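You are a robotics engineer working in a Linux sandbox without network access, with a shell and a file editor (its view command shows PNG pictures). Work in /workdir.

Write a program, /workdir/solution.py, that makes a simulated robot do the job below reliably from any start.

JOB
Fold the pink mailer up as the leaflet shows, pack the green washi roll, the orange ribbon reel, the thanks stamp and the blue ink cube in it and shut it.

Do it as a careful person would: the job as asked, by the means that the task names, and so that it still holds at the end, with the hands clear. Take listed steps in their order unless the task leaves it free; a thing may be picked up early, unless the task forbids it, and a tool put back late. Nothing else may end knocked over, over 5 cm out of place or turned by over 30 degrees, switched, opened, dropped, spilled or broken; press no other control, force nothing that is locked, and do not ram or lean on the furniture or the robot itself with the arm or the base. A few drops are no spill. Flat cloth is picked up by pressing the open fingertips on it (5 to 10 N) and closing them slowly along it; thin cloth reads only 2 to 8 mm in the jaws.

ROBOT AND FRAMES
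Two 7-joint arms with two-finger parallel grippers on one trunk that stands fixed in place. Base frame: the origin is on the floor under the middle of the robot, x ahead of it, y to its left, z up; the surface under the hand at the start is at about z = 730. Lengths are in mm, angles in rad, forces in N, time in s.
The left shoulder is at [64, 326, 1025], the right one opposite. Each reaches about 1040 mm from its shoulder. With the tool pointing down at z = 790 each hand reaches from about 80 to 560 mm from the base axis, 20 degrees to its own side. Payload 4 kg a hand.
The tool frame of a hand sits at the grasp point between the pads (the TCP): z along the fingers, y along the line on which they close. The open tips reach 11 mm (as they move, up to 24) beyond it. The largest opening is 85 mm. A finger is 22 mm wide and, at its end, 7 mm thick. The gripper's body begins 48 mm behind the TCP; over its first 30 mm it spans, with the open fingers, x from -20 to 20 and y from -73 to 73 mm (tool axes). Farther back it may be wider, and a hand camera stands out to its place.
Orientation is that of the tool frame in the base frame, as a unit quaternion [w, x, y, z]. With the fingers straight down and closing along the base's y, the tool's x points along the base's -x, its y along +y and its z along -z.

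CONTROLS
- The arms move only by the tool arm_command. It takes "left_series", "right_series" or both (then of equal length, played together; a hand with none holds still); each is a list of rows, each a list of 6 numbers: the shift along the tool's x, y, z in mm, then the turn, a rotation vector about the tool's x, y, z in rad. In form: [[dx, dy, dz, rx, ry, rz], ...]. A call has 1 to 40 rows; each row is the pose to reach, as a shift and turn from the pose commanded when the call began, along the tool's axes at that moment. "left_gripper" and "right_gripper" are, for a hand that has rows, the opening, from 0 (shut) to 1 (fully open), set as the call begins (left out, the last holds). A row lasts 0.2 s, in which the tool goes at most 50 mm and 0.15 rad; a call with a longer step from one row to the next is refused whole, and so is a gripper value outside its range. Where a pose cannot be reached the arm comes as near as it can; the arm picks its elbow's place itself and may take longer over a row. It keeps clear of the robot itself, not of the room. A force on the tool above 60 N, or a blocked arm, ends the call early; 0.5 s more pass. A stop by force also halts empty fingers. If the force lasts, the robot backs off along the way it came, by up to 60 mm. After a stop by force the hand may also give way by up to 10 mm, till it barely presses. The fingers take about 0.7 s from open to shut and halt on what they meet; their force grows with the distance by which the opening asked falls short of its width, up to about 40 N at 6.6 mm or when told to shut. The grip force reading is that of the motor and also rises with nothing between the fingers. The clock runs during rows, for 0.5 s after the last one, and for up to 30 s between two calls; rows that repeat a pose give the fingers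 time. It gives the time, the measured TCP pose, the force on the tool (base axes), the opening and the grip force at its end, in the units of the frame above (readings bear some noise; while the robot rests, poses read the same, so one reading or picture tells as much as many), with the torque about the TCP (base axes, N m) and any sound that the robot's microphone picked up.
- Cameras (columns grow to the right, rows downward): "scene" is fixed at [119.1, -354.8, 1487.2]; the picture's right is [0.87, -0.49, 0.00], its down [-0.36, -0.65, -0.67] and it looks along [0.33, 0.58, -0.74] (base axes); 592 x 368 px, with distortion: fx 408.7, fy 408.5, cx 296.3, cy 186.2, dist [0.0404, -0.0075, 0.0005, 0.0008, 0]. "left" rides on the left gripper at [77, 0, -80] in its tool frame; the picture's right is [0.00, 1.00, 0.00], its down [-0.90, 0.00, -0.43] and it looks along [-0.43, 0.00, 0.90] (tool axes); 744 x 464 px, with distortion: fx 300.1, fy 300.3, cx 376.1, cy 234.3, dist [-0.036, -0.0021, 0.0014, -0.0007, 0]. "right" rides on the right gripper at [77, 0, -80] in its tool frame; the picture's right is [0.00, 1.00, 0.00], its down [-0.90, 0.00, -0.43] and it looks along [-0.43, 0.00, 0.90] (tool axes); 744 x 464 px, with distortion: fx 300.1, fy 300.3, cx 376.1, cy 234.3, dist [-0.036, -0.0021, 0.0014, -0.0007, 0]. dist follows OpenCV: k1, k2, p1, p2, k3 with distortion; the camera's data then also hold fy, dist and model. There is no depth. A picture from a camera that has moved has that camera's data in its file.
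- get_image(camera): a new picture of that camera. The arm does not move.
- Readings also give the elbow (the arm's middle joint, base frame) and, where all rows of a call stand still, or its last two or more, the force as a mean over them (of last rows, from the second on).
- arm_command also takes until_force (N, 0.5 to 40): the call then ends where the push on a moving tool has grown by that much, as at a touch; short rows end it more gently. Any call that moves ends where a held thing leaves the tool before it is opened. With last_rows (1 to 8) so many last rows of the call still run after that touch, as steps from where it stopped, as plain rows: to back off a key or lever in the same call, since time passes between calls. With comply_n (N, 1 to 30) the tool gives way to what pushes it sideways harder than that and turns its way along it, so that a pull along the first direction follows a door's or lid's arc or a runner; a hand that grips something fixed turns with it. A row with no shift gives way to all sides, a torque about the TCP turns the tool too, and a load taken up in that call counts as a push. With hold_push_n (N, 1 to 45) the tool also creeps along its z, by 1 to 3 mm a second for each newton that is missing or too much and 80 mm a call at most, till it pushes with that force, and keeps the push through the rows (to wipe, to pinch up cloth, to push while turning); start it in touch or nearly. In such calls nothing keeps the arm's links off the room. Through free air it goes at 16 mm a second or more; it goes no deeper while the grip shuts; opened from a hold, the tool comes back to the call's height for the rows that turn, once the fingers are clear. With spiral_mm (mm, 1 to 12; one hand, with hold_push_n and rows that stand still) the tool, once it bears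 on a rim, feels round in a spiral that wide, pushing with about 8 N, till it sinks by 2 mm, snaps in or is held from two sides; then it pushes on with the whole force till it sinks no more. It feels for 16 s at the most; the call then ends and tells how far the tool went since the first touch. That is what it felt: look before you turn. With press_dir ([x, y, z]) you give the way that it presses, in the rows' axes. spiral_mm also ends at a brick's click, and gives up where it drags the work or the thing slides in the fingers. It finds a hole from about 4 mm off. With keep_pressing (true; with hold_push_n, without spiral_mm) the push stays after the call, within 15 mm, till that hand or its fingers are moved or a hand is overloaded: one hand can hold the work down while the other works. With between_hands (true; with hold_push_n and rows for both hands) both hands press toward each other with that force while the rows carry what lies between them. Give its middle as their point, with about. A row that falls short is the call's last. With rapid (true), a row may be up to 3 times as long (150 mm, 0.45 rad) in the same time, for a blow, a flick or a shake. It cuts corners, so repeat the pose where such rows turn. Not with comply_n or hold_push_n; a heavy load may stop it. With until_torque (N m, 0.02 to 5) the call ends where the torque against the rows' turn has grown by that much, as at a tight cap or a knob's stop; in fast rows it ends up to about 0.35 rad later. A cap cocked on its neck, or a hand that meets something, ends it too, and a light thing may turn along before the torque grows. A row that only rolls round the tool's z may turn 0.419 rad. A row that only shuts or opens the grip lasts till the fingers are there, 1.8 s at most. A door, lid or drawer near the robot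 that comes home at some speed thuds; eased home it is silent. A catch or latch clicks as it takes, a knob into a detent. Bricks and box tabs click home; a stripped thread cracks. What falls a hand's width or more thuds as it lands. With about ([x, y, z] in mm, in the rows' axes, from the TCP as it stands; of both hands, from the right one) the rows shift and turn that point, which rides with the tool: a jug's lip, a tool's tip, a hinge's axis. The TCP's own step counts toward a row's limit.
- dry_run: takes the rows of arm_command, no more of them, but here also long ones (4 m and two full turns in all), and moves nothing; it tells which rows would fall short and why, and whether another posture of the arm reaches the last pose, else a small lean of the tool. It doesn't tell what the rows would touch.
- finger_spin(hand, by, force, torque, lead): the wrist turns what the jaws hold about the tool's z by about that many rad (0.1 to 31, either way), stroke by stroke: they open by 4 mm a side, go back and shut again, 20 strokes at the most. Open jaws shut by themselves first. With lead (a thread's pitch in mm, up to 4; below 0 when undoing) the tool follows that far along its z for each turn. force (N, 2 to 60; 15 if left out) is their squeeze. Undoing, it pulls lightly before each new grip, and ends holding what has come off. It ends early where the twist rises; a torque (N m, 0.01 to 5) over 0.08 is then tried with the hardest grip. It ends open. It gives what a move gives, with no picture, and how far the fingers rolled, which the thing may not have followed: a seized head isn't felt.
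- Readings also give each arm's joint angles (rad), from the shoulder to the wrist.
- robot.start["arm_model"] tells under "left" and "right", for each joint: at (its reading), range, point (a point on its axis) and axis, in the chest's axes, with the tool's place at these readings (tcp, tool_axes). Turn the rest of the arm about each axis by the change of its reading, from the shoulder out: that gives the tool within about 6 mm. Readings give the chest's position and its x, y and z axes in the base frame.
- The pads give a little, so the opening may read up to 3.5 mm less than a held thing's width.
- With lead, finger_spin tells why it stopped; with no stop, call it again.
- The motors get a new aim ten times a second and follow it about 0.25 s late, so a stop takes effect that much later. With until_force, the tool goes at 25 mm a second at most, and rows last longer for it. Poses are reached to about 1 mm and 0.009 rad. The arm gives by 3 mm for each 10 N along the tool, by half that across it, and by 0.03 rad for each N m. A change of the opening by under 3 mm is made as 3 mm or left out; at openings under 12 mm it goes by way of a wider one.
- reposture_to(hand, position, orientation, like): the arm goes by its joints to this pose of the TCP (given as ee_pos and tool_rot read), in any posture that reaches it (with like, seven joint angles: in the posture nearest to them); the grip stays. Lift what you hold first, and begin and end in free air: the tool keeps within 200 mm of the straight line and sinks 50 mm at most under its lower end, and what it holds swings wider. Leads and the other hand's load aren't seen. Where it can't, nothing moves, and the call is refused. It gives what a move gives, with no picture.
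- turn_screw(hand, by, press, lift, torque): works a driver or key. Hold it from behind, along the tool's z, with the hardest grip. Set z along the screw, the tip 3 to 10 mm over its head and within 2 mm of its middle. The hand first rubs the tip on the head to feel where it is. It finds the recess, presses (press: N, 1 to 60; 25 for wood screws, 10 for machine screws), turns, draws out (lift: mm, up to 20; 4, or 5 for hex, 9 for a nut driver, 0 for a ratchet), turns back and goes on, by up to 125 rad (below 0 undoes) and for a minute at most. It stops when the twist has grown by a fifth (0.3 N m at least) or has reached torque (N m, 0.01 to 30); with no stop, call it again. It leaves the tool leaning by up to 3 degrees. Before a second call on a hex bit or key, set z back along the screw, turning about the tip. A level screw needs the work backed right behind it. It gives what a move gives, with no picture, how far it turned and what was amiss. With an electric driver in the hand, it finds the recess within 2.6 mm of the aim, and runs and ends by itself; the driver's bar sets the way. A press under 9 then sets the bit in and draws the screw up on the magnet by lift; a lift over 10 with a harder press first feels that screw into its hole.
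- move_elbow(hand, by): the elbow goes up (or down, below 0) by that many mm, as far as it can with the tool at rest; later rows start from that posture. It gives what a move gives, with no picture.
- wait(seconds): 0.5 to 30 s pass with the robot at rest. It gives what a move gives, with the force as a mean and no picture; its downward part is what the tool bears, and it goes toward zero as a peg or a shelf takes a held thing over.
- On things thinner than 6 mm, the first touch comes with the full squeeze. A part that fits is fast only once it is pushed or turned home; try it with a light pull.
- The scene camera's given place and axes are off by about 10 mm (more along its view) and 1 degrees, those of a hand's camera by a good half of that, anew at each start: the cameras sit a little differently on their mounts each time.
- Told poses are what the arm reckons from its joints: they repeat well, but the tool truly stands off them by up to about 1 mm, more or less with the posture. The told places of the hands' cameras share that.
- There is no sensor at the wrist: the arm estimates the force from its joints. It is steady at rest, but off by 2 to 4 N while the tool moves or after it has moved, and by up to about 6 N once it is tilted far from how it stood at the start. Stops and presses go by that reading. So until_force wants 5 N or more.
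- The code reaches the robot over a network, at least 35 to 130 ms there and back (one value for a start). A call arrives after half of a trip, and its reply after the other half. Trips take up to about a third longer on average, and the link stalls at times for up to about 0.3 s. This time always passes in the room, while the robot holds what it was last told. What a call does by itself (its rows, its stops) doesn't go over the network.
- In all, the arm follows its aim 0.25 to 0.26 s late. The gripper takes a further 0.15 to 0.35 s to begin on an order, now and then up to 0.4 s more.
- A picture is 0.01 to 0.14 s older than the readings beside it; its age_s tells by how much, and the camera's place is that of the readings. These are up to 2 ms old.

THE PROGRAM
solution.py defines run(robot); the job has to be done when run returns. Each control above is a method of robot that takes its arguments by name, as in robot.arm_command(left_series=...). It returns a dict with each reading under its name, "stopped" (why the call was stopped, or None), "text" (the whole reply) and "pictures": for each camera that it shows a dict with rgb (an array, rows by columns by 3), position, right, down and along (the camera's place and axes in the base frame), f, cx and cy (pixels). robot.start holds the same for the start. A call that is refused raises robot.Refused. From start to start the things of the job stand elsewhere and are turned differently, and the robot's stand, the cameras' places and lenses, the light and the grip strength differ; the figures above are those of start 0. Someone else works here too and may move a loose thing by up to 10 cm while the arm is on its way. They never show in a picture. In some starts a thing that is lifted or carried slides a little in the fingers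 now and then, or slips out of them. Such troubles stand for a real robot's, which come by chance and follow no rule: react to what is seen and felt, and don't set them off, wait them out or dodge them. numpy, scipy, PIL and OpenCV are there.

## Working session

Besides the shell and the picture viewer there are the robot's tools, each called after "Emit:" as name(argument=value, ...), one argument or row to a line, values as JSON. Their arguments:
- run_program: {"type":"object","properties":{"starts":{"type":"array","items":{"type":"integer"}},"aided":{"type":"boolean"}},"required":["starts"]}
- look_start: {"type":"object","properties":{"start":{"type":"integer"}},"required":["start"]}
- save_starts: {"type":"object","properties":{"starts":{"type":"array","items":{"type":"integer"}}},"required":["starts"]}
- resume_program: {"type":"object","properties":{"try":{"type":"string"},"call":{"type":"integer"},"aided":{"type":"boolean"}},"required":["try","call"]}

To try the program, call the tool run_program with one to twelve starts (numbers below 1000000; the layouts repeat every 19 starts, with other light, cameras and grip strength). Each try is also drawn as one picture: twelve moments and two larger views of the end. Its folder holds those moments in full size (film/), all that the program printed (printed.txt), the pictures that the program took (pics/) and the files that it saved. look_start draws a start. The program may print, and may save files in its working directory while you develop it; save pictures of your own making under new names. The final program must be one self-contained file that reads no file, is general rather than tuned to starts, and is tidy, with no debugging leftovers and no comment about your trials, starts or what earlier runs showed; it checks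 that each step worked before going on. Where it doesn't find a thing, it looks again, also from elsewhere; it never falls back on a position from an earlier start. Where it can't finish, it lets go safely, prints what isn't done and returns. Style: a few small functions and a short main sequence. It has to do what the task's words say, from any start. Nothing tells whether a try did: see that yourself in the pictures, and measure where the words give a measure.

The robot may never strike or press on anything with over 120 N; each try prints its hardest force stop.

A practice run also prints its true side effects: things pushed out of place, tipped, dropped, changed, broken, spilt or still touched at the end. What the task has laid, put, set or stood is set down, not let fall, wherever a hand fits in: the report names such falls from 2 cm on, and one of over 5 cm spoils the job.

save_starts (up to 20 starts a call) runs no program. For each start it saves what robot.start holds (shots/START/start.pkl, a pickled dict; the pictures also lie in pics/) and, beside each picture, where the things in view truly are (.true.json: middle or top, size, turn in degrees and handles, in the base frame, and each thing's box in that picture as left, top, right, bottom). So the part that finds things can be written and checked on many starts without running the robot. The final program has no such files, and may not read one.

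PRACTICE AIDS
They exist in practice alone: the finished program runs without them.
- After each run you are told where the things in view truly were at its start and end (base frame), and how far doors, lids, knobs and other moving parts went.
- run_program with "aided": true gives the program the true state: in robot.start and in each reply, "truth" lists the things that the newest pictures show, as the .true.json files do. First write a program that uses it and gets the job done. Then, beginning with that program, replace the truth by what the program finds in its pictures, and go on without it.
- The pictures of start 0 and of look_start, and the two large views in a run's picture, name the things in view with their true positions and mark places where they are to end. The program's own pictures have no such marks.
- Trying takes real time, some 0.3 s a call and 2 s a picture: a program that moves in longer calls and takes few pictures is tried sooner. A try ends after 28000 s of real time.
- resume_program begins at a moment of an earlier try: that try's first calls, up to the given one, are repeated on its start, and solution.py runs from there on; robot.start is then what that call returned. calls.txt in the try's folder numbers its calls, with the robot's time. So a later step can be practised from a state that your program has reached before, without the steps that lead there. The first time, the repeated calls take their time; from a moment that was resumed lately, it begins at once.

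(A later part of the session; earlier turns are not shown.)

```bash
cd /workdir && cat src/b_see.py src/z_dev.py mk.py dev/s.py; ls runs | tail
```

```text
# ---------------------------------------------------------------- seeing the mailer

def mount(hand):
    """The names of the unknown shifts and turns of a hand's camera on its mount."""
    return [f'{hand}_mount_{i}' for i in range(6)]


def robot_balls(reading):
    """Balls (x, y, z, radius) that cover the grippers and forearms."""
    balls = []
    for hand in HANDS:
        tool = tool_axes(reading, hand)
        half, point = reading[hand + '_gripper_width'] / 2, np.array(reading[hand + '_ee_pos'])
        elbow = (reading[hand + '_elbow'] - point) @ tool
        chains = [[(0, s * (half + 4), 15 - shortening(2 * half), 14), (0, s * (half + 8), -15, 15), (0, s * (half + 20), -38, 17),
                   (0, s * 48, -76, 22)] for s in HAND]
        chains += [[(0, 0, -72, 28), (0, 0, -135, 54), (0, 0, -310, 54), (*elbow, 60)],
                   [(80, 0, -95, 36), (55, 35, -160, 36), (55, -35, -160, 36)]]
        for chain in chains:
            for a, b in zip(chain, chain[1:]):
                balls += [np.r_[point + tool @ c[:3], c[3]] for c in np.linspace(a, b, 8)]
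    return np.array(balls)


class View:
    """A picture from a hand's camera."""

    def __init__(self, hand, picture, reading, state):
        self.hand, self.picture = hand, picture
        self.rgb = cv2.GaussianBlur(picture['rgb'].astype(np.float32), (0, 0), 0.7)
        red, green, blue = self.rgb.transpose(2, 0, 1)
        self.magenta = (red + blue) / 2 - green
        redder, bluer = np.log((red + 12) / (green + 12)), np.log((blue + 12) / (green + 12))
        self.pink = np.minimum.reduce([(redder + bluer) / 2, redder + .05, bluer + .17])
        position, turn = self.camera(state)
        rows, columns = np.mgrid[1.5:red.shape[0]:4, 1.5:red.shape[1]:4]
        rays = np.dstack([(columns - picture['cx']) / picture['f'], (rows - picture['cy']) / picture['fy']])
        rays = np.dstack([rays * (1 - picture['dist'][0] * np.sum(rays ** 2, 2, keepdims=True)), np.ones(rows.shape)])
        balls = robot_balls(reading)
        centres = (balls[:, :3] - position) @ turn
        gap = np.sum(centres ** 2, 1) - balls[:, 3] ** 2
        hidden = rays @ centres[gap > 3000].T > np.linalg.norm(rays, axis=2, keepdims=True) * np.sqrt(gap[gap > 3000])
        self.free = cv2.resize(np.uint8(~hidden.any(2)), red.shape[::-1], interpolation=cv2.INTER_NEAREST)
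        self.against = (np.clip((0.125 - self.pink) / 0.04, -1, 1) * self.free)[::2, ::2].copy()

    def camera(self, state):
        told = np.array([self.picture[k] for k in ('right', 'down', 'along')]).T
        error = np.array([state[k] + state.get((self, k), 0) for k in mount(self.hand)])
        return self.picture['position'] + told @ error[:3], told @ rot(error[3:])

    def project(self, points, state):
        position, turn = self.camera(state)
        seen = (points - position) @ turn
        x, y = (np.clip(seen[..., i] / np.maximum(seen[..., 2], 10), -2.2, 2.2) for i in (0, 1))
        c, r2 = self.picture, x * x + y * y
        k1, k2, p1, p2, _ = c['dist']
        gain = 1 + k1 * np.minimum(r2, 3) + k2 * np.minimum(r2, 3) ** 2
        return np.stack([c['cx'] + c['f'] * (x * gain + 2 * p1 * x * y + p2 * (r2 + 2 * x * x)),
                         c['cy'] + c['fy'] * (y * gain + 2 * p2 * x * y + p1 * (r2 + 2 * y * y))], -1)

    def from_above(self, state, xs, ys, z):
        """The picture laid onto a level grid, and which of the grid's points it shows."""
        pixels = self.project(np.dstack([*np.meshgrid(xs, ys), np.full((len(ys), len(xs)), z)]), state).astype(np.float32)
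        return (cv2.remap(self.rgb, pixels, None, cv2.INTER_LINEAR, borderMode=cv2.BORDER_REPLICATE),
                cv2.remap(self.free, pixels, None, cv2.INTER_NEAREST))

    def silhouette(self, state, placed, shrink=1):
        mask = np.zeros(self.free[::shrink, ::shrink].shape, np.uint8)
        corners = [CORNERS[name] @ turn.T + shift for name, (turn, shift) in placed.items()]
        drawn = np.round(self.project(np.vstack(corners), state) * 8 / shrink).astype(np.int32)
        for polygon in np.split(drawn, np.cumsum([len(c) for c in corners])[:-1]):
            cv2.fillPoly(mask, [polygon], 1, shift=3)
        return mask

    def edges(self, state, reach):
        """Where the picture shows the silhouette's edges: panel -> points, pixels, the pixels' normals."""
        placed, found = placements(state), {}
        inside = cv2.morphologyEx(self.silhouette(state, placed), cv2.MORPH_CLOSE, np.ones((5, 5), np.uint8))
        offsets = np.arange(-reach - 3, reach + 3.1, 0.5)
        step = np.r_[np.ones(4), 0.5, 0, -0.5, -np.ones(4)] / 4.5
        for name, (turn, shift) in placed.items():
            face = 1.5 * Z * np.sign((self.camera(state)[0] - shift) @ turn[:, 2])
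            points, normals = EDGES[name][0] + face, EDGES[name][1]
            at, out, along = (self.project((points + d) @ turn.T + shift, state) for d in (0, normals, np.cross(normals, Z)))
            normal = (along - at)[:, ::-1] * [1, -1]
            normal *= (np.sign(np.sum(normal * (out - at), 1)) / (np.linalg.norm(normal, axis=1) + 1e-9))[:, None]
            lines = (at[:, None] + offsets[:, None] * normal[:, None]).astype(np.float32)
            covered, free, pink, magenta = (cv2.remap(m, lines, None, cv2.INTER_LINEAR)
                                            for m in (inside, self.free, self.pink, self.magenta))
            drop, sharp = (cv2.filter2D(m, -1, step[None]) for m in (pink, magenta))
            best = np.argmax((np.minimum(drop, .15) * np.maximum(sharp, 0) ** .5 * (1 - .4 * (offsets / reach) ** 2))[:, 6:-6], 1) + 6
            rows = np.arange(len(best))
            weight = np.maximum(sharp - .6 * sharp[rows, best, None], 0) * (np.abs(offsets - offsets[best, None]) <= 2) + 1e-9
            good = (free.all(1) & ~covered[:, (offsets >= 3) & (offsets <= 6)].any(1) & covered[:, offsets == -3][:, 0].astype(bool)
                    & (drop[rows, best] > .04) & (pink[rows, best - 5] > .11))
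            found[name] = points[good], (at + (weight @ offsets / weight.sum(1))[:, None] * normal)[good], normal[good]
        return found

    def misses(self, state, placed, found):
        points = np.vstack([found[name][0] @ turn.T + shift for name, (turn, shift) in placed.items()])
        pixels, normals = (np.vstack([found[name][i] for name in placed]) for i in (1, 2))
        return np.sum((self.project(points, state) - pixels) * normals, 1)


def search(state, views, spread):
    """Tries values for one unknown after the other and keeps those that best cover the pink in the pictures."""
    expected, steps = dict(state), np.r_[0, 1.4 ** np.arange(15), -1.4 ** np.arange(15)]

    def cost(trial, name):
        placed = placements(trial)
        return (sum(cv2.sumElems(v.against * v.silhouette(trial, placed, 2))[0] for v in views)
                + 30 * np.log1p(((trial[name] - expected[name]) / spread[name]) ** 2))

    for _ in range(8):
        before = dict(state)
        for name in spread:
            values = state[name] + steps * (0.3 if name == 'yaw' else 1)
            values = [a for a in values if name not in PANELS or a == state[name] or -10 <= a <= 140]
            state[name] = min(values, key=lambda a: cost({**state, name: a}, name))
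        if state == before:
            break


def refine(state, views, spread, expected):
    """Fits the unknowns to the silhouette's edges. Returns how many edge points agree in each view.

    Each view is also given a little play of its own, since the arms know their poses only so well.
    """
    play = {(v, k): size for v in views for k, size in zip(mount(v.hand), (.7, .7, .7, .25, .25, .25))}
    fit, expected, unknowns = {**state, **dict.fromkeys(play, 0)}, {**expected, **dict.fromkeys(play, 0)}, {**spread, **play}
    scale = np.array(list(unknowns.values()), float)
    for reach in (9, 7, 5, 4, 3, 3):
        found = [v.edges(fit, reach) for v in views]

        def misses(trial):
            placed = placements(trial)
            return np.concatenate([v.misses(trial, placed, f) for v, f in zip(views, found)])

        slope = (np.array([misses({**fit, n: fit[n] + .02 * size}) for n, size in unknowns.items()]) - misses(fit)) / .02
        for _ in range(3):
            miss, off = misses(fit), np.array([fit[n] - expected[n] for n in unknowns]) / scale
            weighted, hold = slope * .5 / (1 + (miss / (reach / 3)) ** 2), 1 / (1 + (off / 2) ** 2)
            change = np.linalg.solve(weighted @ slope.T + np.diag(hold), -weighted @ miss - hold * off)
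            fit.update({n: fit[n] + d for n, d in zip(unknowns, change * scale)})
    state.update({n: fit[n] for n in spread})
    return [int(np.sum(np.abs(v.misses(fit, placements(fit), f)) < 1.2)) for v, f in zip(views, found)]




# ================================================================ DEV OVERLAY (not part of the final program)
import pickle, traceback, time as _time
np.set_printoptions(precision=1, suppress=True, linewidth=200)
_log = open('log.txt', 'w')
def LOG(*a): _log.write(' '.join(str(x) for x in a) + '\n'); _log.flush()
TN = {'front wall': 'front', 'back wall': 'back', 'lid': 'lid', 'tuck flap': 'tuck'}
for _s in HANDS:
    TN.update({f'{_s} front ear': f'{_s}_front_ear', f'{_s} back ear': f'{_s}_back_ear', f'{_s} outer wall': f'{_s}_outer', f'{_s} wall top': f'{_s}_top', f'{_s} inner wall': f'{_s}_inner', f'{_s} lid wing': f'{_s}_wing'})
def SHORT(k):
    p = k.split('_')
    return {'front': 'F', 'back': 'B'}.get(k, k) if len(p) == 1 else p[0][0].upper() + (p[1][0].upper() + 'e' if len(p) == 3 else p[1][0])
class Spy:
    def __init__(s, robot): s.r = robot; s.Refused = robot.Refused; s.start = robot.start; s.n = RESUME['call'] if RESUME else 0; s.T = {}; s.things = {}; s.prev = {}; s.fresh = set(); s.take(robot.start); s.pics = []
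    def take(s, r):
        s.fresh = set()
        for t in r.get('truth', []):
            n = t['name'].replace('pink mailer ', '')
            if n == 'pink mailer': s.T.update(x=t['centre'][0], y=t['centre'][1], yaw=(t['yaw'] + 90 + 180) % 360 - 180, z=t['centre'][2], tilt=t['tilt'])
            elif n in TN: s.T[TN[n]] = t['now']; s.fresh.add(TN[n])
            else: s.things[n] = t
    def __getattr__(s, name):
        def call(**kw):
            s.n += 1
            try: r = getattr(s.r, name)(**kw)
            except s.Refused as e: LOG('REFUSED', name, e); raise
            s.take(r); return r
        return call
_f = lambda v: ','.join(f'{x:.0f}' for x in v)
def changes(job):
    s = job.robot; out = ''
    if 'x' in s.T: out += f"| box({_f(job.box.local(np.array([s.T['x'], s.T['y'], s.T['z']])))}) y{s.T['yaw'] - job.state['yaw']:.0f}" + (f" t{s.T['tilt']}" if s.T['tilt'] else '') + ' '
    for k in TN.values():
        if k in s.T and abs(s.T[k] - s.prev.get(k, 0)) > 1.5: out += f'{SHORT(k)}={s.T[k]:.0f} '; s.prev[k] = s.T[k]
    for th in THINGS:
        t = s.things.get(th.name)
        if t and np.linalg.norm(np.subtract(t['centre'], s.prev.get(th.name, t['centre']))) > 2: out += f"{th.name.split()[-1]}({_f(job.box.local(np.array(t['centre'], float)))};{t['yaw']:.0f},t{t['tilt']}) "; s.prev[th.name] = t['centre']
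        if t: s.prev.setdefault(th.name, t['centre'])
    return out
_send = Hand.send
def send(self, rows, options):
    job = self.job; want = rows[-1]
    try: return _send(self, rows, options)
    finally:
        r = job.reading; B = job.box; q = self.pose()
        extra = [l for l in r['text'].split('\n') if not l.startswith(('left_', 'right_', 'chest', 'clock', 'stops so far')) and 'joints allow' not in l]
        LOG(f"  {job.robot.n} t{r['clock']:.0f} {self.name[0]}({_f(B.local(q[:3]))};{q[3]:.0f}) e({_f((q[:3] - want[:3]) @ B.turn)}) F({_f(self.read('ft_force') @ B.turn)})"
            + (f" w{self.read('gripper_width'):.0f}" if self.read('gripper_width') > 1.5 else ''), changes(job), *[('!! ' + x.replace('the commanded pose is now the measured one', 'cmd=meas')) for x in extra])
Hand.send = send
_view = Hand.view
def view(self):
    v = _view(self); s = self.job.robot
    v.rec = dict(hand=self.name, picture={**v.picture, 'rgb': cv2.imencode('.png', v.picture['rgb'])[1]}, call=s.n, fresh=set(s.fresh),
                 reading={k: x for k, x in self.job.reading.items() if k.startswith(('left_', 'right_'))})
    s.pics.append(v.rec); return v
Hand.view = view
def keep(job, kind, **d):
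    s = job.robot; pickle.dump(dict(kind=kind, tag=job.tag, views=s.pics, after=dict(job.state), truth=dict(s.T), things=dict(s.things), **d), open(f'look_{s.n:03d}.pkl', 'wb')); s.pics = []
def judge(job, named, got):
    s = job.robot; st = job.state; T = s.T
    out = f"LOOK {s.n} n={got} at({st['x']:.1f},{st['y']:.1f},{st['yaw']:.1f}) " + ' '.join(f'{SHORT(k)}={st[k]:.0f}' for k in named)
    if 'x' in T:
        out += f" err({st['x'] - T['x']:.1f},{st['y'] - T['y']:.1f},{st['yaw'] - T['yaw']:.1f}) " + ' '.join(f'{SHORT(k)}{st[k] - T[k]:+.0f}' for k in TN.values() if k in T and abs(st[k] - T[k]) > (4 if k in named else 8))
        if FIX:
            if np.hypot(st['x'] - T['x'], st['y'] - T['y']) > 3.5 or abs(st['yaw'] - T['yaw']) > 2: st.update({k: float(T[k]) for k in ('x', 'y', 'yaw')}); out += ' FIXED-POSE'
            for k in TN.values():
                if k in T and abs(st[k] - T[k]) > (8 if k in named else 15) and any(k in p['fresh'] for p in job.recs): st[k] = float(T[k]); out += ' FIXED-' + SHORT(k)
    LOG(out)
_look = Job.look
def look(self, expected=(), slack=4):
    before = dict(self.state); got = _look(self, expected, slack); self.recs = self.robot.pics
    keep(self, 'look', before=before, expected=dict(expected), slack=slack); judge(self, dict(expected), got); return got
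Job.look = look
_find = find_thing
def find_thing(thing, v, state, middle, reach):
    p = _find(thing, v, state, middle, reach); t = JOB.robot.things.get(thing.name)
    keep(JOB, 'thing', name=thing.name, middle=middle, reach=reach, found=p)
    LOG(f'FIND {JOB.robot.n}', thing.name, p, ('err ' + _f([p[0] - t['centre'][0], p[1] - t['centre'][1], ((p[2] - t['yaw'] + 45) % 90 - 45) * (thing.repeat > 0)])) if t and p is not None else '')
    return p
def run(robot):
    global JOB
    job = JOB = Job(Spy(robot)); first = 0; t0 = _time.time()
    if RESUME:
        first = RESUME['step']; job.state = RESUME['state']; job.robot.T = {**RESUME['truth'], **job.robot.T}; job.reading = {**RESUME['reading'], **{k: v for k, v in robot.start.items() if k != 'text'}, 'text': ''}
        for h, a, u in zip(job.hands.values(), RESUME['aims'], RESUME['unsure']): h.aim, h.unsure = np.array(a), u
    marks = open('marks.txt', 'w')
    for number, (what, step, *details) in enumerate(STEPS):
        if number < first or number in SKIP: continue
        if number > LAST: break
        job.tag = what
        marks.write(repr(dict(step=number, what=what, call=job.robot.n, state={k: float(v) for k, v in job.state.items()}, truth=job.robot.T, aims=[h.aim.tolist() for h in job.hands.values()], unsure=[bool(h.unsure) for h in job.hands.values()],
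                              reading={k: np.array(v).tolist() for k, v in job.reading.items() if k.startswith(('left_', 'right_', 'clock'))})) + '\n'); marks.flush()
        tries = [0]
        def wrapped(job, *d):
            tries[0] += 1
            if tries[0] > TRIES: raise SystemExit
            LOG(f"STEP {number} {what} try {tries[0]} t={job.reading['clock']:.0f} real={_time.time() - t0:.0f}")
            try: ok = step(job, *d)
            except Blocked as e: LOG('BLOCKED', e); raise
            if step is survey: job.recs = job.robot.pics; keep(job, 'survey'); LOG('mounts', np.array([job.state[k] for k in mount('left') + mount('right')])); judge(job, {}, ok)
            if not ok: LOG('FAILED', what)
            return ok
        try: ok = job.manage(wrapped, *details)
        except SystemExit: ok = False
        except Exception: LOG(traceback.format_exc()); print('CRASH', what); return
        if tries[0] > 1: print(f'{number} {what}: {tries[0]} tries')
        if not ok: LOG('GAVE UP', what); print('GAVE UP', what); return
    LOG(f"END t={job.reading['clock']:.0f} real={_time.time() - t0:.0f}"); print('END')
#!/usr/bin/env python
"""mk.py final | dev [fix=1] [tries=2] [last=99] [skip=1,2] [resume=RUN:STEP] [extra=file]"""
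import sys, glob
o = dict(a.split('=') for a in sys.argv[2:])
s = ''.join(open(f).read() for f in sorted(glob.glob('/workdir/src/[a-y]_*.py')))
if sys.argv[1] == 'dev':
    res = None
    if 'resume' in o:
        r, k = o['resume'].split(':'); d = glob.glob(f'/workdir/runs/{r}*')[0]
        res = [m for m in map(eval, open(d + '/marks.txt')) if m['step'] == int(k)][0]; print(d, 'call', res['call'], res['what'])
    s += f"\nFIX, TRIES, LAST, SKIP, RESUME = {o.get('fix', 1)}, {o.get('tries', 2)}, {o.get('last', 99)}, [{o.get('skip', '')}], {res!r}\n" + open('/workdir/src/z_dev.py').read()
    if 'extra' in o: s += open(o['extra']).read()
compile(s, 'solution.py', 'exec'); open('/workdir/solution.py', 'w').write(s); print(len(s.split('\n')), 'lines')
#!/usr/bin/env python
"""s.py RUNGLOB STEPS [maxlines]: the log's lines of these steps (a-b,c); 'sum' = looks and failures only"""
import sys,glob,re
for d in sorted(glob.glob(f'/workdir/runs/{sys.argv[1]}*')):
    print('==',d.split('/')[-1]); n=0; step=-1; want=set(); out=[]
    if sys.argv[2]!='sum':
        for p in sys.argv[2].split(','): a,*b=p.split('-'); want|=set(range(int(a),int((b or [a])[0])+1))
    for l in open(d+'/log.txt'):
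        l=l.rstrip()
        if l.startswith('STEP'): step=int(l.split()[1])
        if step in want: out.append(re.sub(r'(?<![\d.])-0(?![.\d])','0',l.strip()).replace(' e(0,0,0)','').replace('| box(0,0,1) y0','|')[:190])
        elif not want and re.search('FAILED|BLOCKED|GAVE|FIXED|REFUSED|Error|END|limit|blocked|reach',l): out.append(f'[{step}] '+l.strip()[:170])
    print('\n'.join(out[:int(sys.argv[3]) if len(sys.argv)>3 else 999]))
040_start0
041_start0
042_start0
043_start0
044_start0
045_start0
046_start0
047_start0
047_start4
047_start9
```

```bash
cd /workdir && ./mk.py dev
```

```text
1136 lines
```

View /workdir/start0/pics/000_left.png

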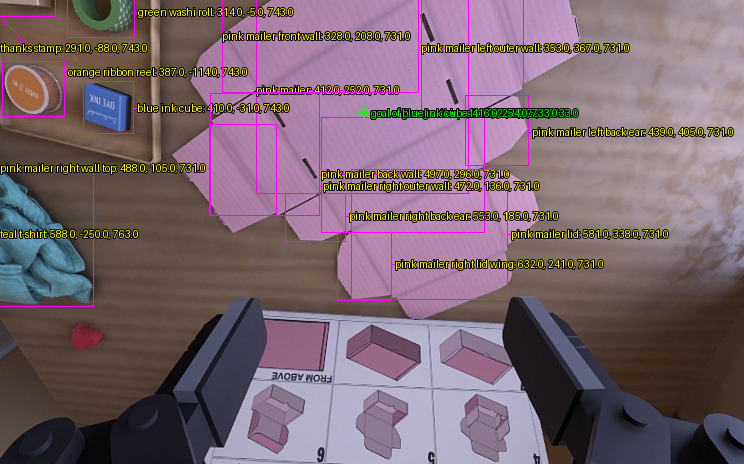

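Emit:
run_program(
  starts=[0,4,7,14],
  aided=true,
)

```text
start 0: the program ran to its end; ended at 380 s after 205 calls; force stops 0; side effects: none; picture: runs/048_start0/film.png
truly, at the start (base frame, mm): pink mailer middle [412.0, 252.0, 731.0], turned -63.0 degrees; green washi roll middle [314.0, -5.0, 743.0], turned 75.0 degrees; pink mailer inside top [416.0, 254.0, 733.0], turned -63.0 degrees; orange ribbon reel middle [387.0, -114.0, 743.0], turned -125.0 degrees; thanks stamp middle [291.0, -88.0, 743.0], turned -99.0 degrees; blue ink cube middle [410.0, -31.0, 743.0], turned -111.0 degrees; pink mailer back wall middle [497.0, 296.0, 731.0], turned to -0.0 degrees (shut 90.0, open 0.0); teal t-shirt middle [588.0, -250.0, 763.0], its own corners (two of the hem, then the upper outer ends) [[509.0, -197.0, 732.0], [684.0, -177.0, 735.0], [655.0, -245.0, 731.0], [566.0, -253.0, 731.0]], the middle of its top edge [652.0, -267.0, 732.0], 18% lying open; pink mailer right back ear middle [553.0, 185.0, 731.0], turned to 0.0 degrees (shut 90.0, open 0.0); pink mailer lid middle [581.0, 338.0, 731.0], turned to -0.0 degrees (shut 90.0, open 0.0); pink mailer right outer wall middle [472.0, 136.0, 731.0], turned to 0.0 degrees (shut 90.0, open 0.0); pink mailer left back ear middle [439.0, 405.0, 731.0], turned to 0.0 degrees (shut 90.0, open 0.0); pink mailer left outer wall middle [353.0, 367.0, 731.0], turned to 0.0 degrees (shut 90.0, open 0.0); pink mailer front wall middle [328.0, 208.0, 731.0], turned to 0.0 degrees (shut 90.0, open 0.0); pink mailer right lid wing middle [632.0, 241.0, 731.0], turned to 0.0 degrees (shut 90.0, open 0.0); pink mailer right wall top middle [488.0, 105.0, 731.0], turned to 0.0 degrees (shut 90.0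, open 0.0)
truly, at the end (base frame, mm): pink mailer middle [335.0, 87.0, 771.0], turned -96.0 degrees; green washi roll middle [313.0, -4.0, 743.0], turned 74.0 degrees; pink mailer inside top [339.0, 86.0, 771.0], turned -96.0 degrees; orange ribbon reel middle [387.0, -112.0, 743.0], turned -125.0 degrees; thanks stamp middle [291.0, -85.0, 743.0], turned -99.0 degrees; blue ink cube middle [415.0, -32.0, 743.0], turned -114.0 degrees; pink mailer right inner wall middle [350.0, -39.0, 835.0], turned to 77.6 degrees (shut 90.0, open 0.0); pink mailer right front ear middle [287.0, -17.0, 822.0], turned to 69.3 degrees (shut 90.0, open 0.0); pink mailer right wall top middle [339.0, -57.0, 811.0], turned to 7.8 degrees (shut 90.0, open 0.0); pink mailer left front ear middle [308.0, 192.0, 833.0], turned to 68.8 degrees (shut 90.0, open 0.0); pink mailer right outer wall middle [332.0, -33.0, 787.0], turned to 50.1 degrees (shut 90.0, open 0.0); pink mailer left inner wall middle [347.0, 280.0, 761.0], turned to 38.3 degrees (shut 90.0, open 0.0); pink mailer right back ear middle [393.0, -26.0, 781.0], turned to 68.3 degrees (shut 90.0, open 0.0); pink mailer left outer wall middle [343.0, 214.0, 766.0], turned to -23.8 degrees (shut 90.0, open 0.0); pink mailer left wall top middle [341.0, 247.0, 754.0], turned to -1.3 degrees (shut 90.0, open 0.0); pink mailer front wall middle [271.0, 90.0, 825.0], turned to 61.0 degrees (shut 90.0, open 0.0)
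truly, parts that move: pink mailer back wall turns from 90 (shut) to 0 (open) degrees: -0 at the start, -0.1 to 83.5 on the way, 83.5 at the end; pink mailer right back ear turns from 90 (shut) to 0 (open) degrees: 0 at the start, -1.2 to 136.5 on the way, 68.3 at the end; pink mailer lid turns from 90 (shut) to 0 (open) degrees: -0 at the start, -0 to 14.5 on the way, 2.3 at the end; pink mailer right outer wall turns from 90 (shut) to 0 (open) degrees: 0 at the start, -0.1 to 90.5 on the way, 50.1 at the end; pink mailer left back ear turns from 90 (shut) to 0 (open) degrees: 0 at the start, -1.2 to 136.4 on the way, 66.5 at the end; pink mailer left outer wall turns from 90 (shut) to 0 (open) degrees: 0 at the start, -36.6 to 25.2 on the way, -23.8 at the end; pink mailer front wall turns from 90 (shut) to 0 (open) degrees: 0 at the start, 0 to 131.7 on the way, 61 at the end; pink mailer right lid wing turns from 90 (shut) to 0 (open) degrees: 0 at the start, 0 to 0.7 on the way, 0.6 at the end
13 lock the right wall: 3 tries
GAVE UP lock the right wall

start 4: the program ran to its end; ended at 584 s after 312 calls; force stops 0; side effects: none; picture: runs/048_start4/film.png
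truly, at the start (base frame, mm): pink mailer middle [439.0, 280.0, 731.0], turned -102.0 degrees; green washi roll middle [504.0, -35.0, 743.0], turned 85.0 degrees; pink mailer inside top [442.0, 279.0, 733.0], turned -102.0 degrees; orange ribbon reel middle [596.0, -130.0, 743.0], turned -115.0 degrees; thanks stamp middle [496.0, -121.0, 743.0], turned -89.0 degrees; blue ink cube middle [604.0, -45.0, 743.0], turned -101.0 degrees; pink mailer back wall middle [532.0, 260.0, 731.0], turned to -0.0 degrees (shut 90.0, open 0.0); pink mailer left back ear middle [556.0, 382.0, 731.0], turned to 0.0 degrees (shut 90.0, open 0.0); pink mailer lid middle [624.0, 241.0, 731.0], turned to -0.0 degrees (shut 90.0, open 0.0); pink mailer left lid wing middle [648.0, 349.0, 731.0], turned to 0.0 degrees (shut 90.0, open 0.0); pink mailer left outer wall middle [465.0, 407.0, 731.0], turned to 0.0 degrees (shut 90.0, open 0.0); pink mailer left wall top middle [472.0, 441.0, 731.0], turned to 0.0 degrees (shut 90.0, open 0.0); bamboo tray middle [550.0, -83.0, 737.0], turned -95.0 degrees; pink mailer right back ear middle [506.0, 139.0, 731.0], turned to 0.0 degrees (shut 90.0, open 0.0); teal t-shirt middle [638.0, -299.0, 763.0], its own corners (two of the hem, then the upper outer ends) [[559.0, -247.0, 732.0], [734.0, -226.0, 735.0], [705.0, -295.0, 731.0], [617.0, -303.0, 731.0]], the middle of its top edge [702.0, -316.0, 732.0], 18% lying open; pink mailer right lid wing middle [603.0, 133.0, 731.0], turned to 0.0 degrees (shut 90.0, open 0.0)
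truly, at the end (base frame, mm): pink mailer middle [451.0, 202.0, 731.0], turned -91.0 degrees; pink mailer left wall top middle [452.0, 297.0, 795.0], turned to 81.5 degrees (shut 90.0, open 0.0); pink mailer left lid wing middle [451.0, 287.0, 770.0], turned to 94.8 degrees (shut 90.0, open 0.0); pink mailer left outer wall middle [452.0, 300.0, 763.0], turned to 89.6 degrees (shut 90.0, open 0.0); pink mailer left inner wall middle [452.0, 293.0, 764.0], turned to 97.8 degrees (shut 90.0, open 0.0); pink mailer right wall top middle [450.0, 107.0, 795.0], turned to 85.5 degrees (shut 90.0, open 0.0); pink mailer lid middle [452.0, 202.0, 794.0], turned to 89.8 degrees (shut 90.0, open 0.0); pink mailer right lid wing middle [450.0, 117.0, 770.0], turned to 93.9 degrees (shut 90.0, open 0.0); pink mailer right outer wall middle [450.0, 103.0, 763.0], turned to 89.6 degrees (shut 90.0, open 0.0); pink mailer right inner wall middle [450.0, 111.0, 764.0], turned to 93.9 degrees (shut 90.0, open 0.0); pink mailer tuck flap middle [390.0, 203.0, 765.0], turned to 89.8 degrees (shut 90.0, open 0.0); pink mailer front wall middle [387.0, 203.0, 763.0], turned to 89.5 degrees (shut 90.0, open 0.0); pink mailer back wall middle [515.0, 201.0, 763.0], turned to 90.9 degrees (shut 90.0, open 0.0); bamboo tray middle [550.0, -83.0, 737.0], turned -95.0 degrees
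truly, parts that move: pink mailer back wall turns from 90 (shut) to 0 (open) degrees: -0 at the start, -0.1 to 91.2 on the way, 90.9 at the end; pink mailer left back ear turns from 90 (shut) to 0 (open) degrees: 0 at the start, -1 to 137.8 on the way, 89.6 at the end; pink mailer lid turns from 90 (shut) to 0 (open) degrees: -0 at the start, -0 to 89.8 on the way, 89.8 at the end; pink mailer left lid wing turns from 90 (shut) to 0 (open) degrees: 0 at the start, -0.3 to 172 on the way, 94.8 at the end; pink mailer left outer wall turns from 90 (shut) to 0 (open) degrees: 0 at the start, 0 to 90.5 on the way, 89.6 at the end; pink mailer left wall top turns from 90 (shut) to 0 (open) degrees: 0 at the start, -0.1 to 86.5 on the way, 81.5 at the end; pink mailer right back ear turns from 90 (shut) to 0 (open) degrees: 0 at the start, -1 to 138.2 on the way, 89.6 at the end; pink mailer right lid wing turns from 90 (shut) to 0 (open) degrees: 0 at the start, 0 to 172 on the way, 93.9 at the end
END

start 7: the program ran to its end; ended at 554 s after 309 calls; force stops 0; side effects: none; picture: runs/048_start7/film.png
truly, at the start (base frame, mm): pink mailer middle [380.0, 278.0, 731.0], turned -79.0 degrees; green washi roll middle [324.0, -183.0, 743.0], turned -159.0 degrees; pink mailer inside top [384.0, 278.0, 733.0], turned -79.0 degrees; orange ribbon reel middle [369.0, -59.0, 743.0], turned 1.0 degrees; thanks stamp middle [405.0, -152.0, 743.0], turned 27.0 degrees; blue ink cube middle [288.0, -90.0, 743.0], turned 15.0 degrees; pink mailer lid middle [566.0, 314.0, 731.0], turned to -0.0 degrees (shut 90.0, open 0.0); pink mailer back wall middle [474.0, 296.0, 731.0], turned to -0.0 degrees (shut 90.0, open 0.0); pink mailer right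 lid wing middle [589.0, 206.0, 731.0], turned to 0.0 degrees (shut 90.0, open 0.0); pink mailer right back ear middle [497.0, 175.0, 731.0], turned to 0.0 degrees (shut 90.0, open 0.0); pink mailer tuck flap middle [655.0, 332.0, 731.0], turned to -0.0 degrees (shut 90.0, open 0.0); pink mailer left lid wing middle [546.0, 423.0, 731.0], turned to 0.0 degrees (shut 90.0, open 0.0); pink mailer left back ear middle [449.0, 417.0, 731.0], turned to 0.0 degrees (shut 90.0, open 0.0); pink mailer right outer wall middle [405.0, 150.0, 731.0], turned to 0.0 degrees (shut 90.0, open 0.0); pink mailer right wall top middle [412.0, 116.0, 731.0], turned to 0.0 degrees (shut 90.0, open 0.0); pink mailer left outer wall middle [355.0, 405.0, 731.0], turned to 0.0 degrees (shut 90.0, open 0.0)
truly, at the end (base frame, mm): pink mailer left wall top middle [452.0, 297.0, 795.0], turned to 83.3 degrees (shut 90.0, open 0.0); pink mailer left lid wing middle [451.0, 287.0, 770.0], turned to 95.0 degrees (shut 90.0, open 0.0); pink mailer left outer wall middle [452.0, 300.0, 763.0], turned to 89.6 degrees (shut 90.0, open 0.0); pink mailer left inner wall middle [452.0, 293.0, 764.0], turned to 96.0 degrees (shut 90.0, open 0.0); pink mailer right wall top middle [452.0, 107.0, 795.0], turned to 79.6 degrees (shut 90.0, open 0.0); pink mailer lid middle [452.0, 202.0, 794.0], turned to 89.4 degrees (shut 90.0, open 0.0); pink mailer right lid wing middle [451.0, 116.0, 770.0], turned to 92.2 degrees (shut 90.0, open 0.0); pink mailer right outer wall middle [452.0, 103.0, 763.0], turned to 89.7 degrees (shut 90.0, open 0.0); pink mailer right inner wall middle [452.0, 110.0, 765.0], turned to 99.7 degrees (shut 90.0, open 0.0); pink mailer tuck flap middle [390.0, 202.0, 765.0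], turned to 90.2 degrees (shut 90.0, open 0.0); pink mailer front wall middle [387.0, 202.0, 763.0], turned to 89.2 degrees (shut 90.0, open 0.0); pink mailer back wall middle [515.0, 202.0, 763.0], turned to 91.1 degrees (shut 90.0, open 0.0); bamboo tray middle [346.0, -121.0, 737.0], turned 21.0 degrees; teal t-shirt middle [588.0, -299.0, 763.0], its own corners (two of the hem, then the upper outer ends) [[509.0, -247.0, 732.0], [684.0, -226.0, 735.0], [655.0, -295.0, 731.0], [567.0, -303.0, 731.0]], the middle of its top edge [652.0, -316.0, 732.0], 18% lying open
truly, parts that move: pink mailer lid turns from 90 (shut) to 0 (open) degrees: -0 at the start, -0.7 to 89.8 on the way, 89.4 at the end; pink mailer back wall turns from 90 (shut) to 0 (open) degrees: -0 at the start, -0.1 to 91.2 on the way, 91.1 at the end; pink mailer right lid wing turns from 90 (shut) to 0 (open) degrees: 0 at the start, 0 to 172 on the way, 92.2 at the end; pink mailer right back ear turns from 90 (shut) to 0 (open) degrees: 0 at the start, -1.3 to 136.1 on the way, 89.6 at the end; pink mailer tuck flap turns from 90 (shut) to 0 (open) degrees: -0 at the start, -0 to 121.5 on the way, 90.2 at the end; pink mailer left lid wing turns from 90 (shut) to 0 (open) degrees: 0 at the start, -0.1 to 172 on the way, 95 at the end; pink mailer left back ear turns from 90 (shut) to 0 (open) degrees: 0 at the start, -1.3 to 136.3 on the way, 89.6 at the end; pink mailer right outer wall turns from 90 (shut) to 0 (open) degrees: 0 at the start, 0 to 90.5 on the way, 89.7 at the end
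END

start 14: the program ran to its end; ended at 671 s after 378 calls; force stops 0; side effects: none; picture: runs/048_start14/film.png
truly, at the start (base frame, mm): pink mailer middle [355.0, 267.0, 731.0], turned -81.0 degrees; green washi roll middle [432.0, -180.0, 743.0], turned -162.0 degrees; pink mailer inside top [359.0, 267.0, 733.0], turned -81.0 degrees; orange ribbon reel middle [482.0, -58.0, 743.0], turned -2.0 degrees; thanks stamp middle [514.0, -153.0, 743.0], turned 24.0 degrees; blue ink cube middle [400.0, -85.0, 743.0], turned 12.0 degrees; pink mailer lid middle [543.0, 296.0, 731.0], turned to 0.0 degrees (shut 90.0, open 0.0); pink mailer tuck flap middle [632.0, 310.0, 731.0], turned to -0.0 degrees (shut 90.0, open 0.0); pink mailer right lid wing middle [561.0, 187.0, 731.0], turned to 0.0 degrees (shut 90.0, open 0.0); pink mailer left lid wing middle [527.0, 406.0, 731.0], turned to 0.0 degrees (shut 90.0, open 0.0); pink mailer back wall middle [450.0, 282.0, 731.0], turned to -0.0 degrees (shut 90.0, open 0.0); pink mailer right back ear middle [468.0, 159.0, 731.0], turned to 0.0 degrees (shut 90.0, open 0.0); pink mailer left back ear middle [429.0, 404.0, 731.0], turned to 0.0 degrees (shut 90.0, open 0.0); bamboo tray middle [457.0, -119.0, 737.0], turned 18.0 degrees; box leaflet middle [855.0, 166.0, 863.0], turned -85.0 degrees; pink mailer right outer wall middle [375.0, 138.0, 731.0], turned to 0.0 degrees (shut 90.0, open 0.0)
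truly, at the end (base frame, mm): green washi roll middle [426.0, 254.0, 742.0], turned -164.0 degrees; pink mailer left wall top middle [455.0, 299.0, 795.0], turned to 82.2 degrees (shut 90.0, open 0.0); pink mailer left lid wing middle [454.0, 289.0, 771.0], turned to 94.3 degrees (shut 90.0, open 0.0); pink mailer left outer wall middle [455.0, 302.0, 763.0], turned to 89.6 degrees (shut 90.0, open 0.0); pink mailer left inner wall middle [455.0, 295.0, 764.0], turned to 97.1 degrees (shut 90.0, open 0.0); pink mailer right wall top middle [455.0, 109.0, 795.0], turned to 80.7 degrees (shut 90.0, open 0.0); pink mailer lid middle [455.0, 204.0, 794.0], turned to 89.3 degrees (shut 90.0, open 0.0); pink mailer right lid wing middle [454.0, 119.0, 771.0], turned to 94.9 degrees (shut 90.0, open 0.0); pink mailer right outer wall middle [455.0, 105.0, 763.0], turned to 89.6 degrees (shut 90.0, open 0.0); pink mailer right inner wall middle [455.0, 112.0, 765.0], turned to 98.5 degrees (shut 90.0, open 0.0); pink mailer tuck flap middle [393.0, 204.0, 766.0], turned to 90.4 degrees (shut 90.0, open 0.0); pink mailer front wall middle [390.0, 204.0, 763.0], turned to 89.2 degrees (shut 90.0, open 0.0); pink mailer back wall middle [518.0, 204.0, 763.0], turned to 91.1 degrees (shut 90.0, open 0.0); bamboo tray middle [457.0, -119.0, 737.0], turned 18.0 degrees
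truly, parts that move: pink mailer lid turns from 90 (shut) to 0 (open) degrees: 0 at the start, -0.7 to 89.3 on the way, 89.3 at the end; pink mailer tuck flap turns from 90 (shut) to 0 (open) degrees: -0 at the start, -0.7 to 121.9 on the way, 90.4 at the end; pink mailer right lid wing turns from 90 (shut) to 0 (open) degrees: 0 at the start, 0 to 172 on the way, 94.9 at the end; pink mailer left lid wing turns from 90 (shut) to 0 (open) degrees: 0 at the start, -0.3 to 172 on the way, 94.3 at the end; pink mailer back wall turns from 90 (shut) to 0 (open) degrees: -0 at the start, -0 to 136.2 on the way, 91.1 at the end; pink mailer right back ear turns from 90 (shut) to 0 (open) degrees: 0 at the start, -1.3 to 135.7 on the way, 89.6 at the end; pink mailer left back ear turns from 90 (shut) to 0 (open) degrees: 0 at the start, -1.3 to 137.2 on the way, 89.6 at the end; pink mailer right outer wall turns from 90 (shut) to 0 (open) degrees: 0 at the start, 0 to 90.5 on the way, 89.6 at the end
0 find the blank: 2 tries
11 bend the right wall: 2 tries
12 lift the right wall: 2 tries
END
```

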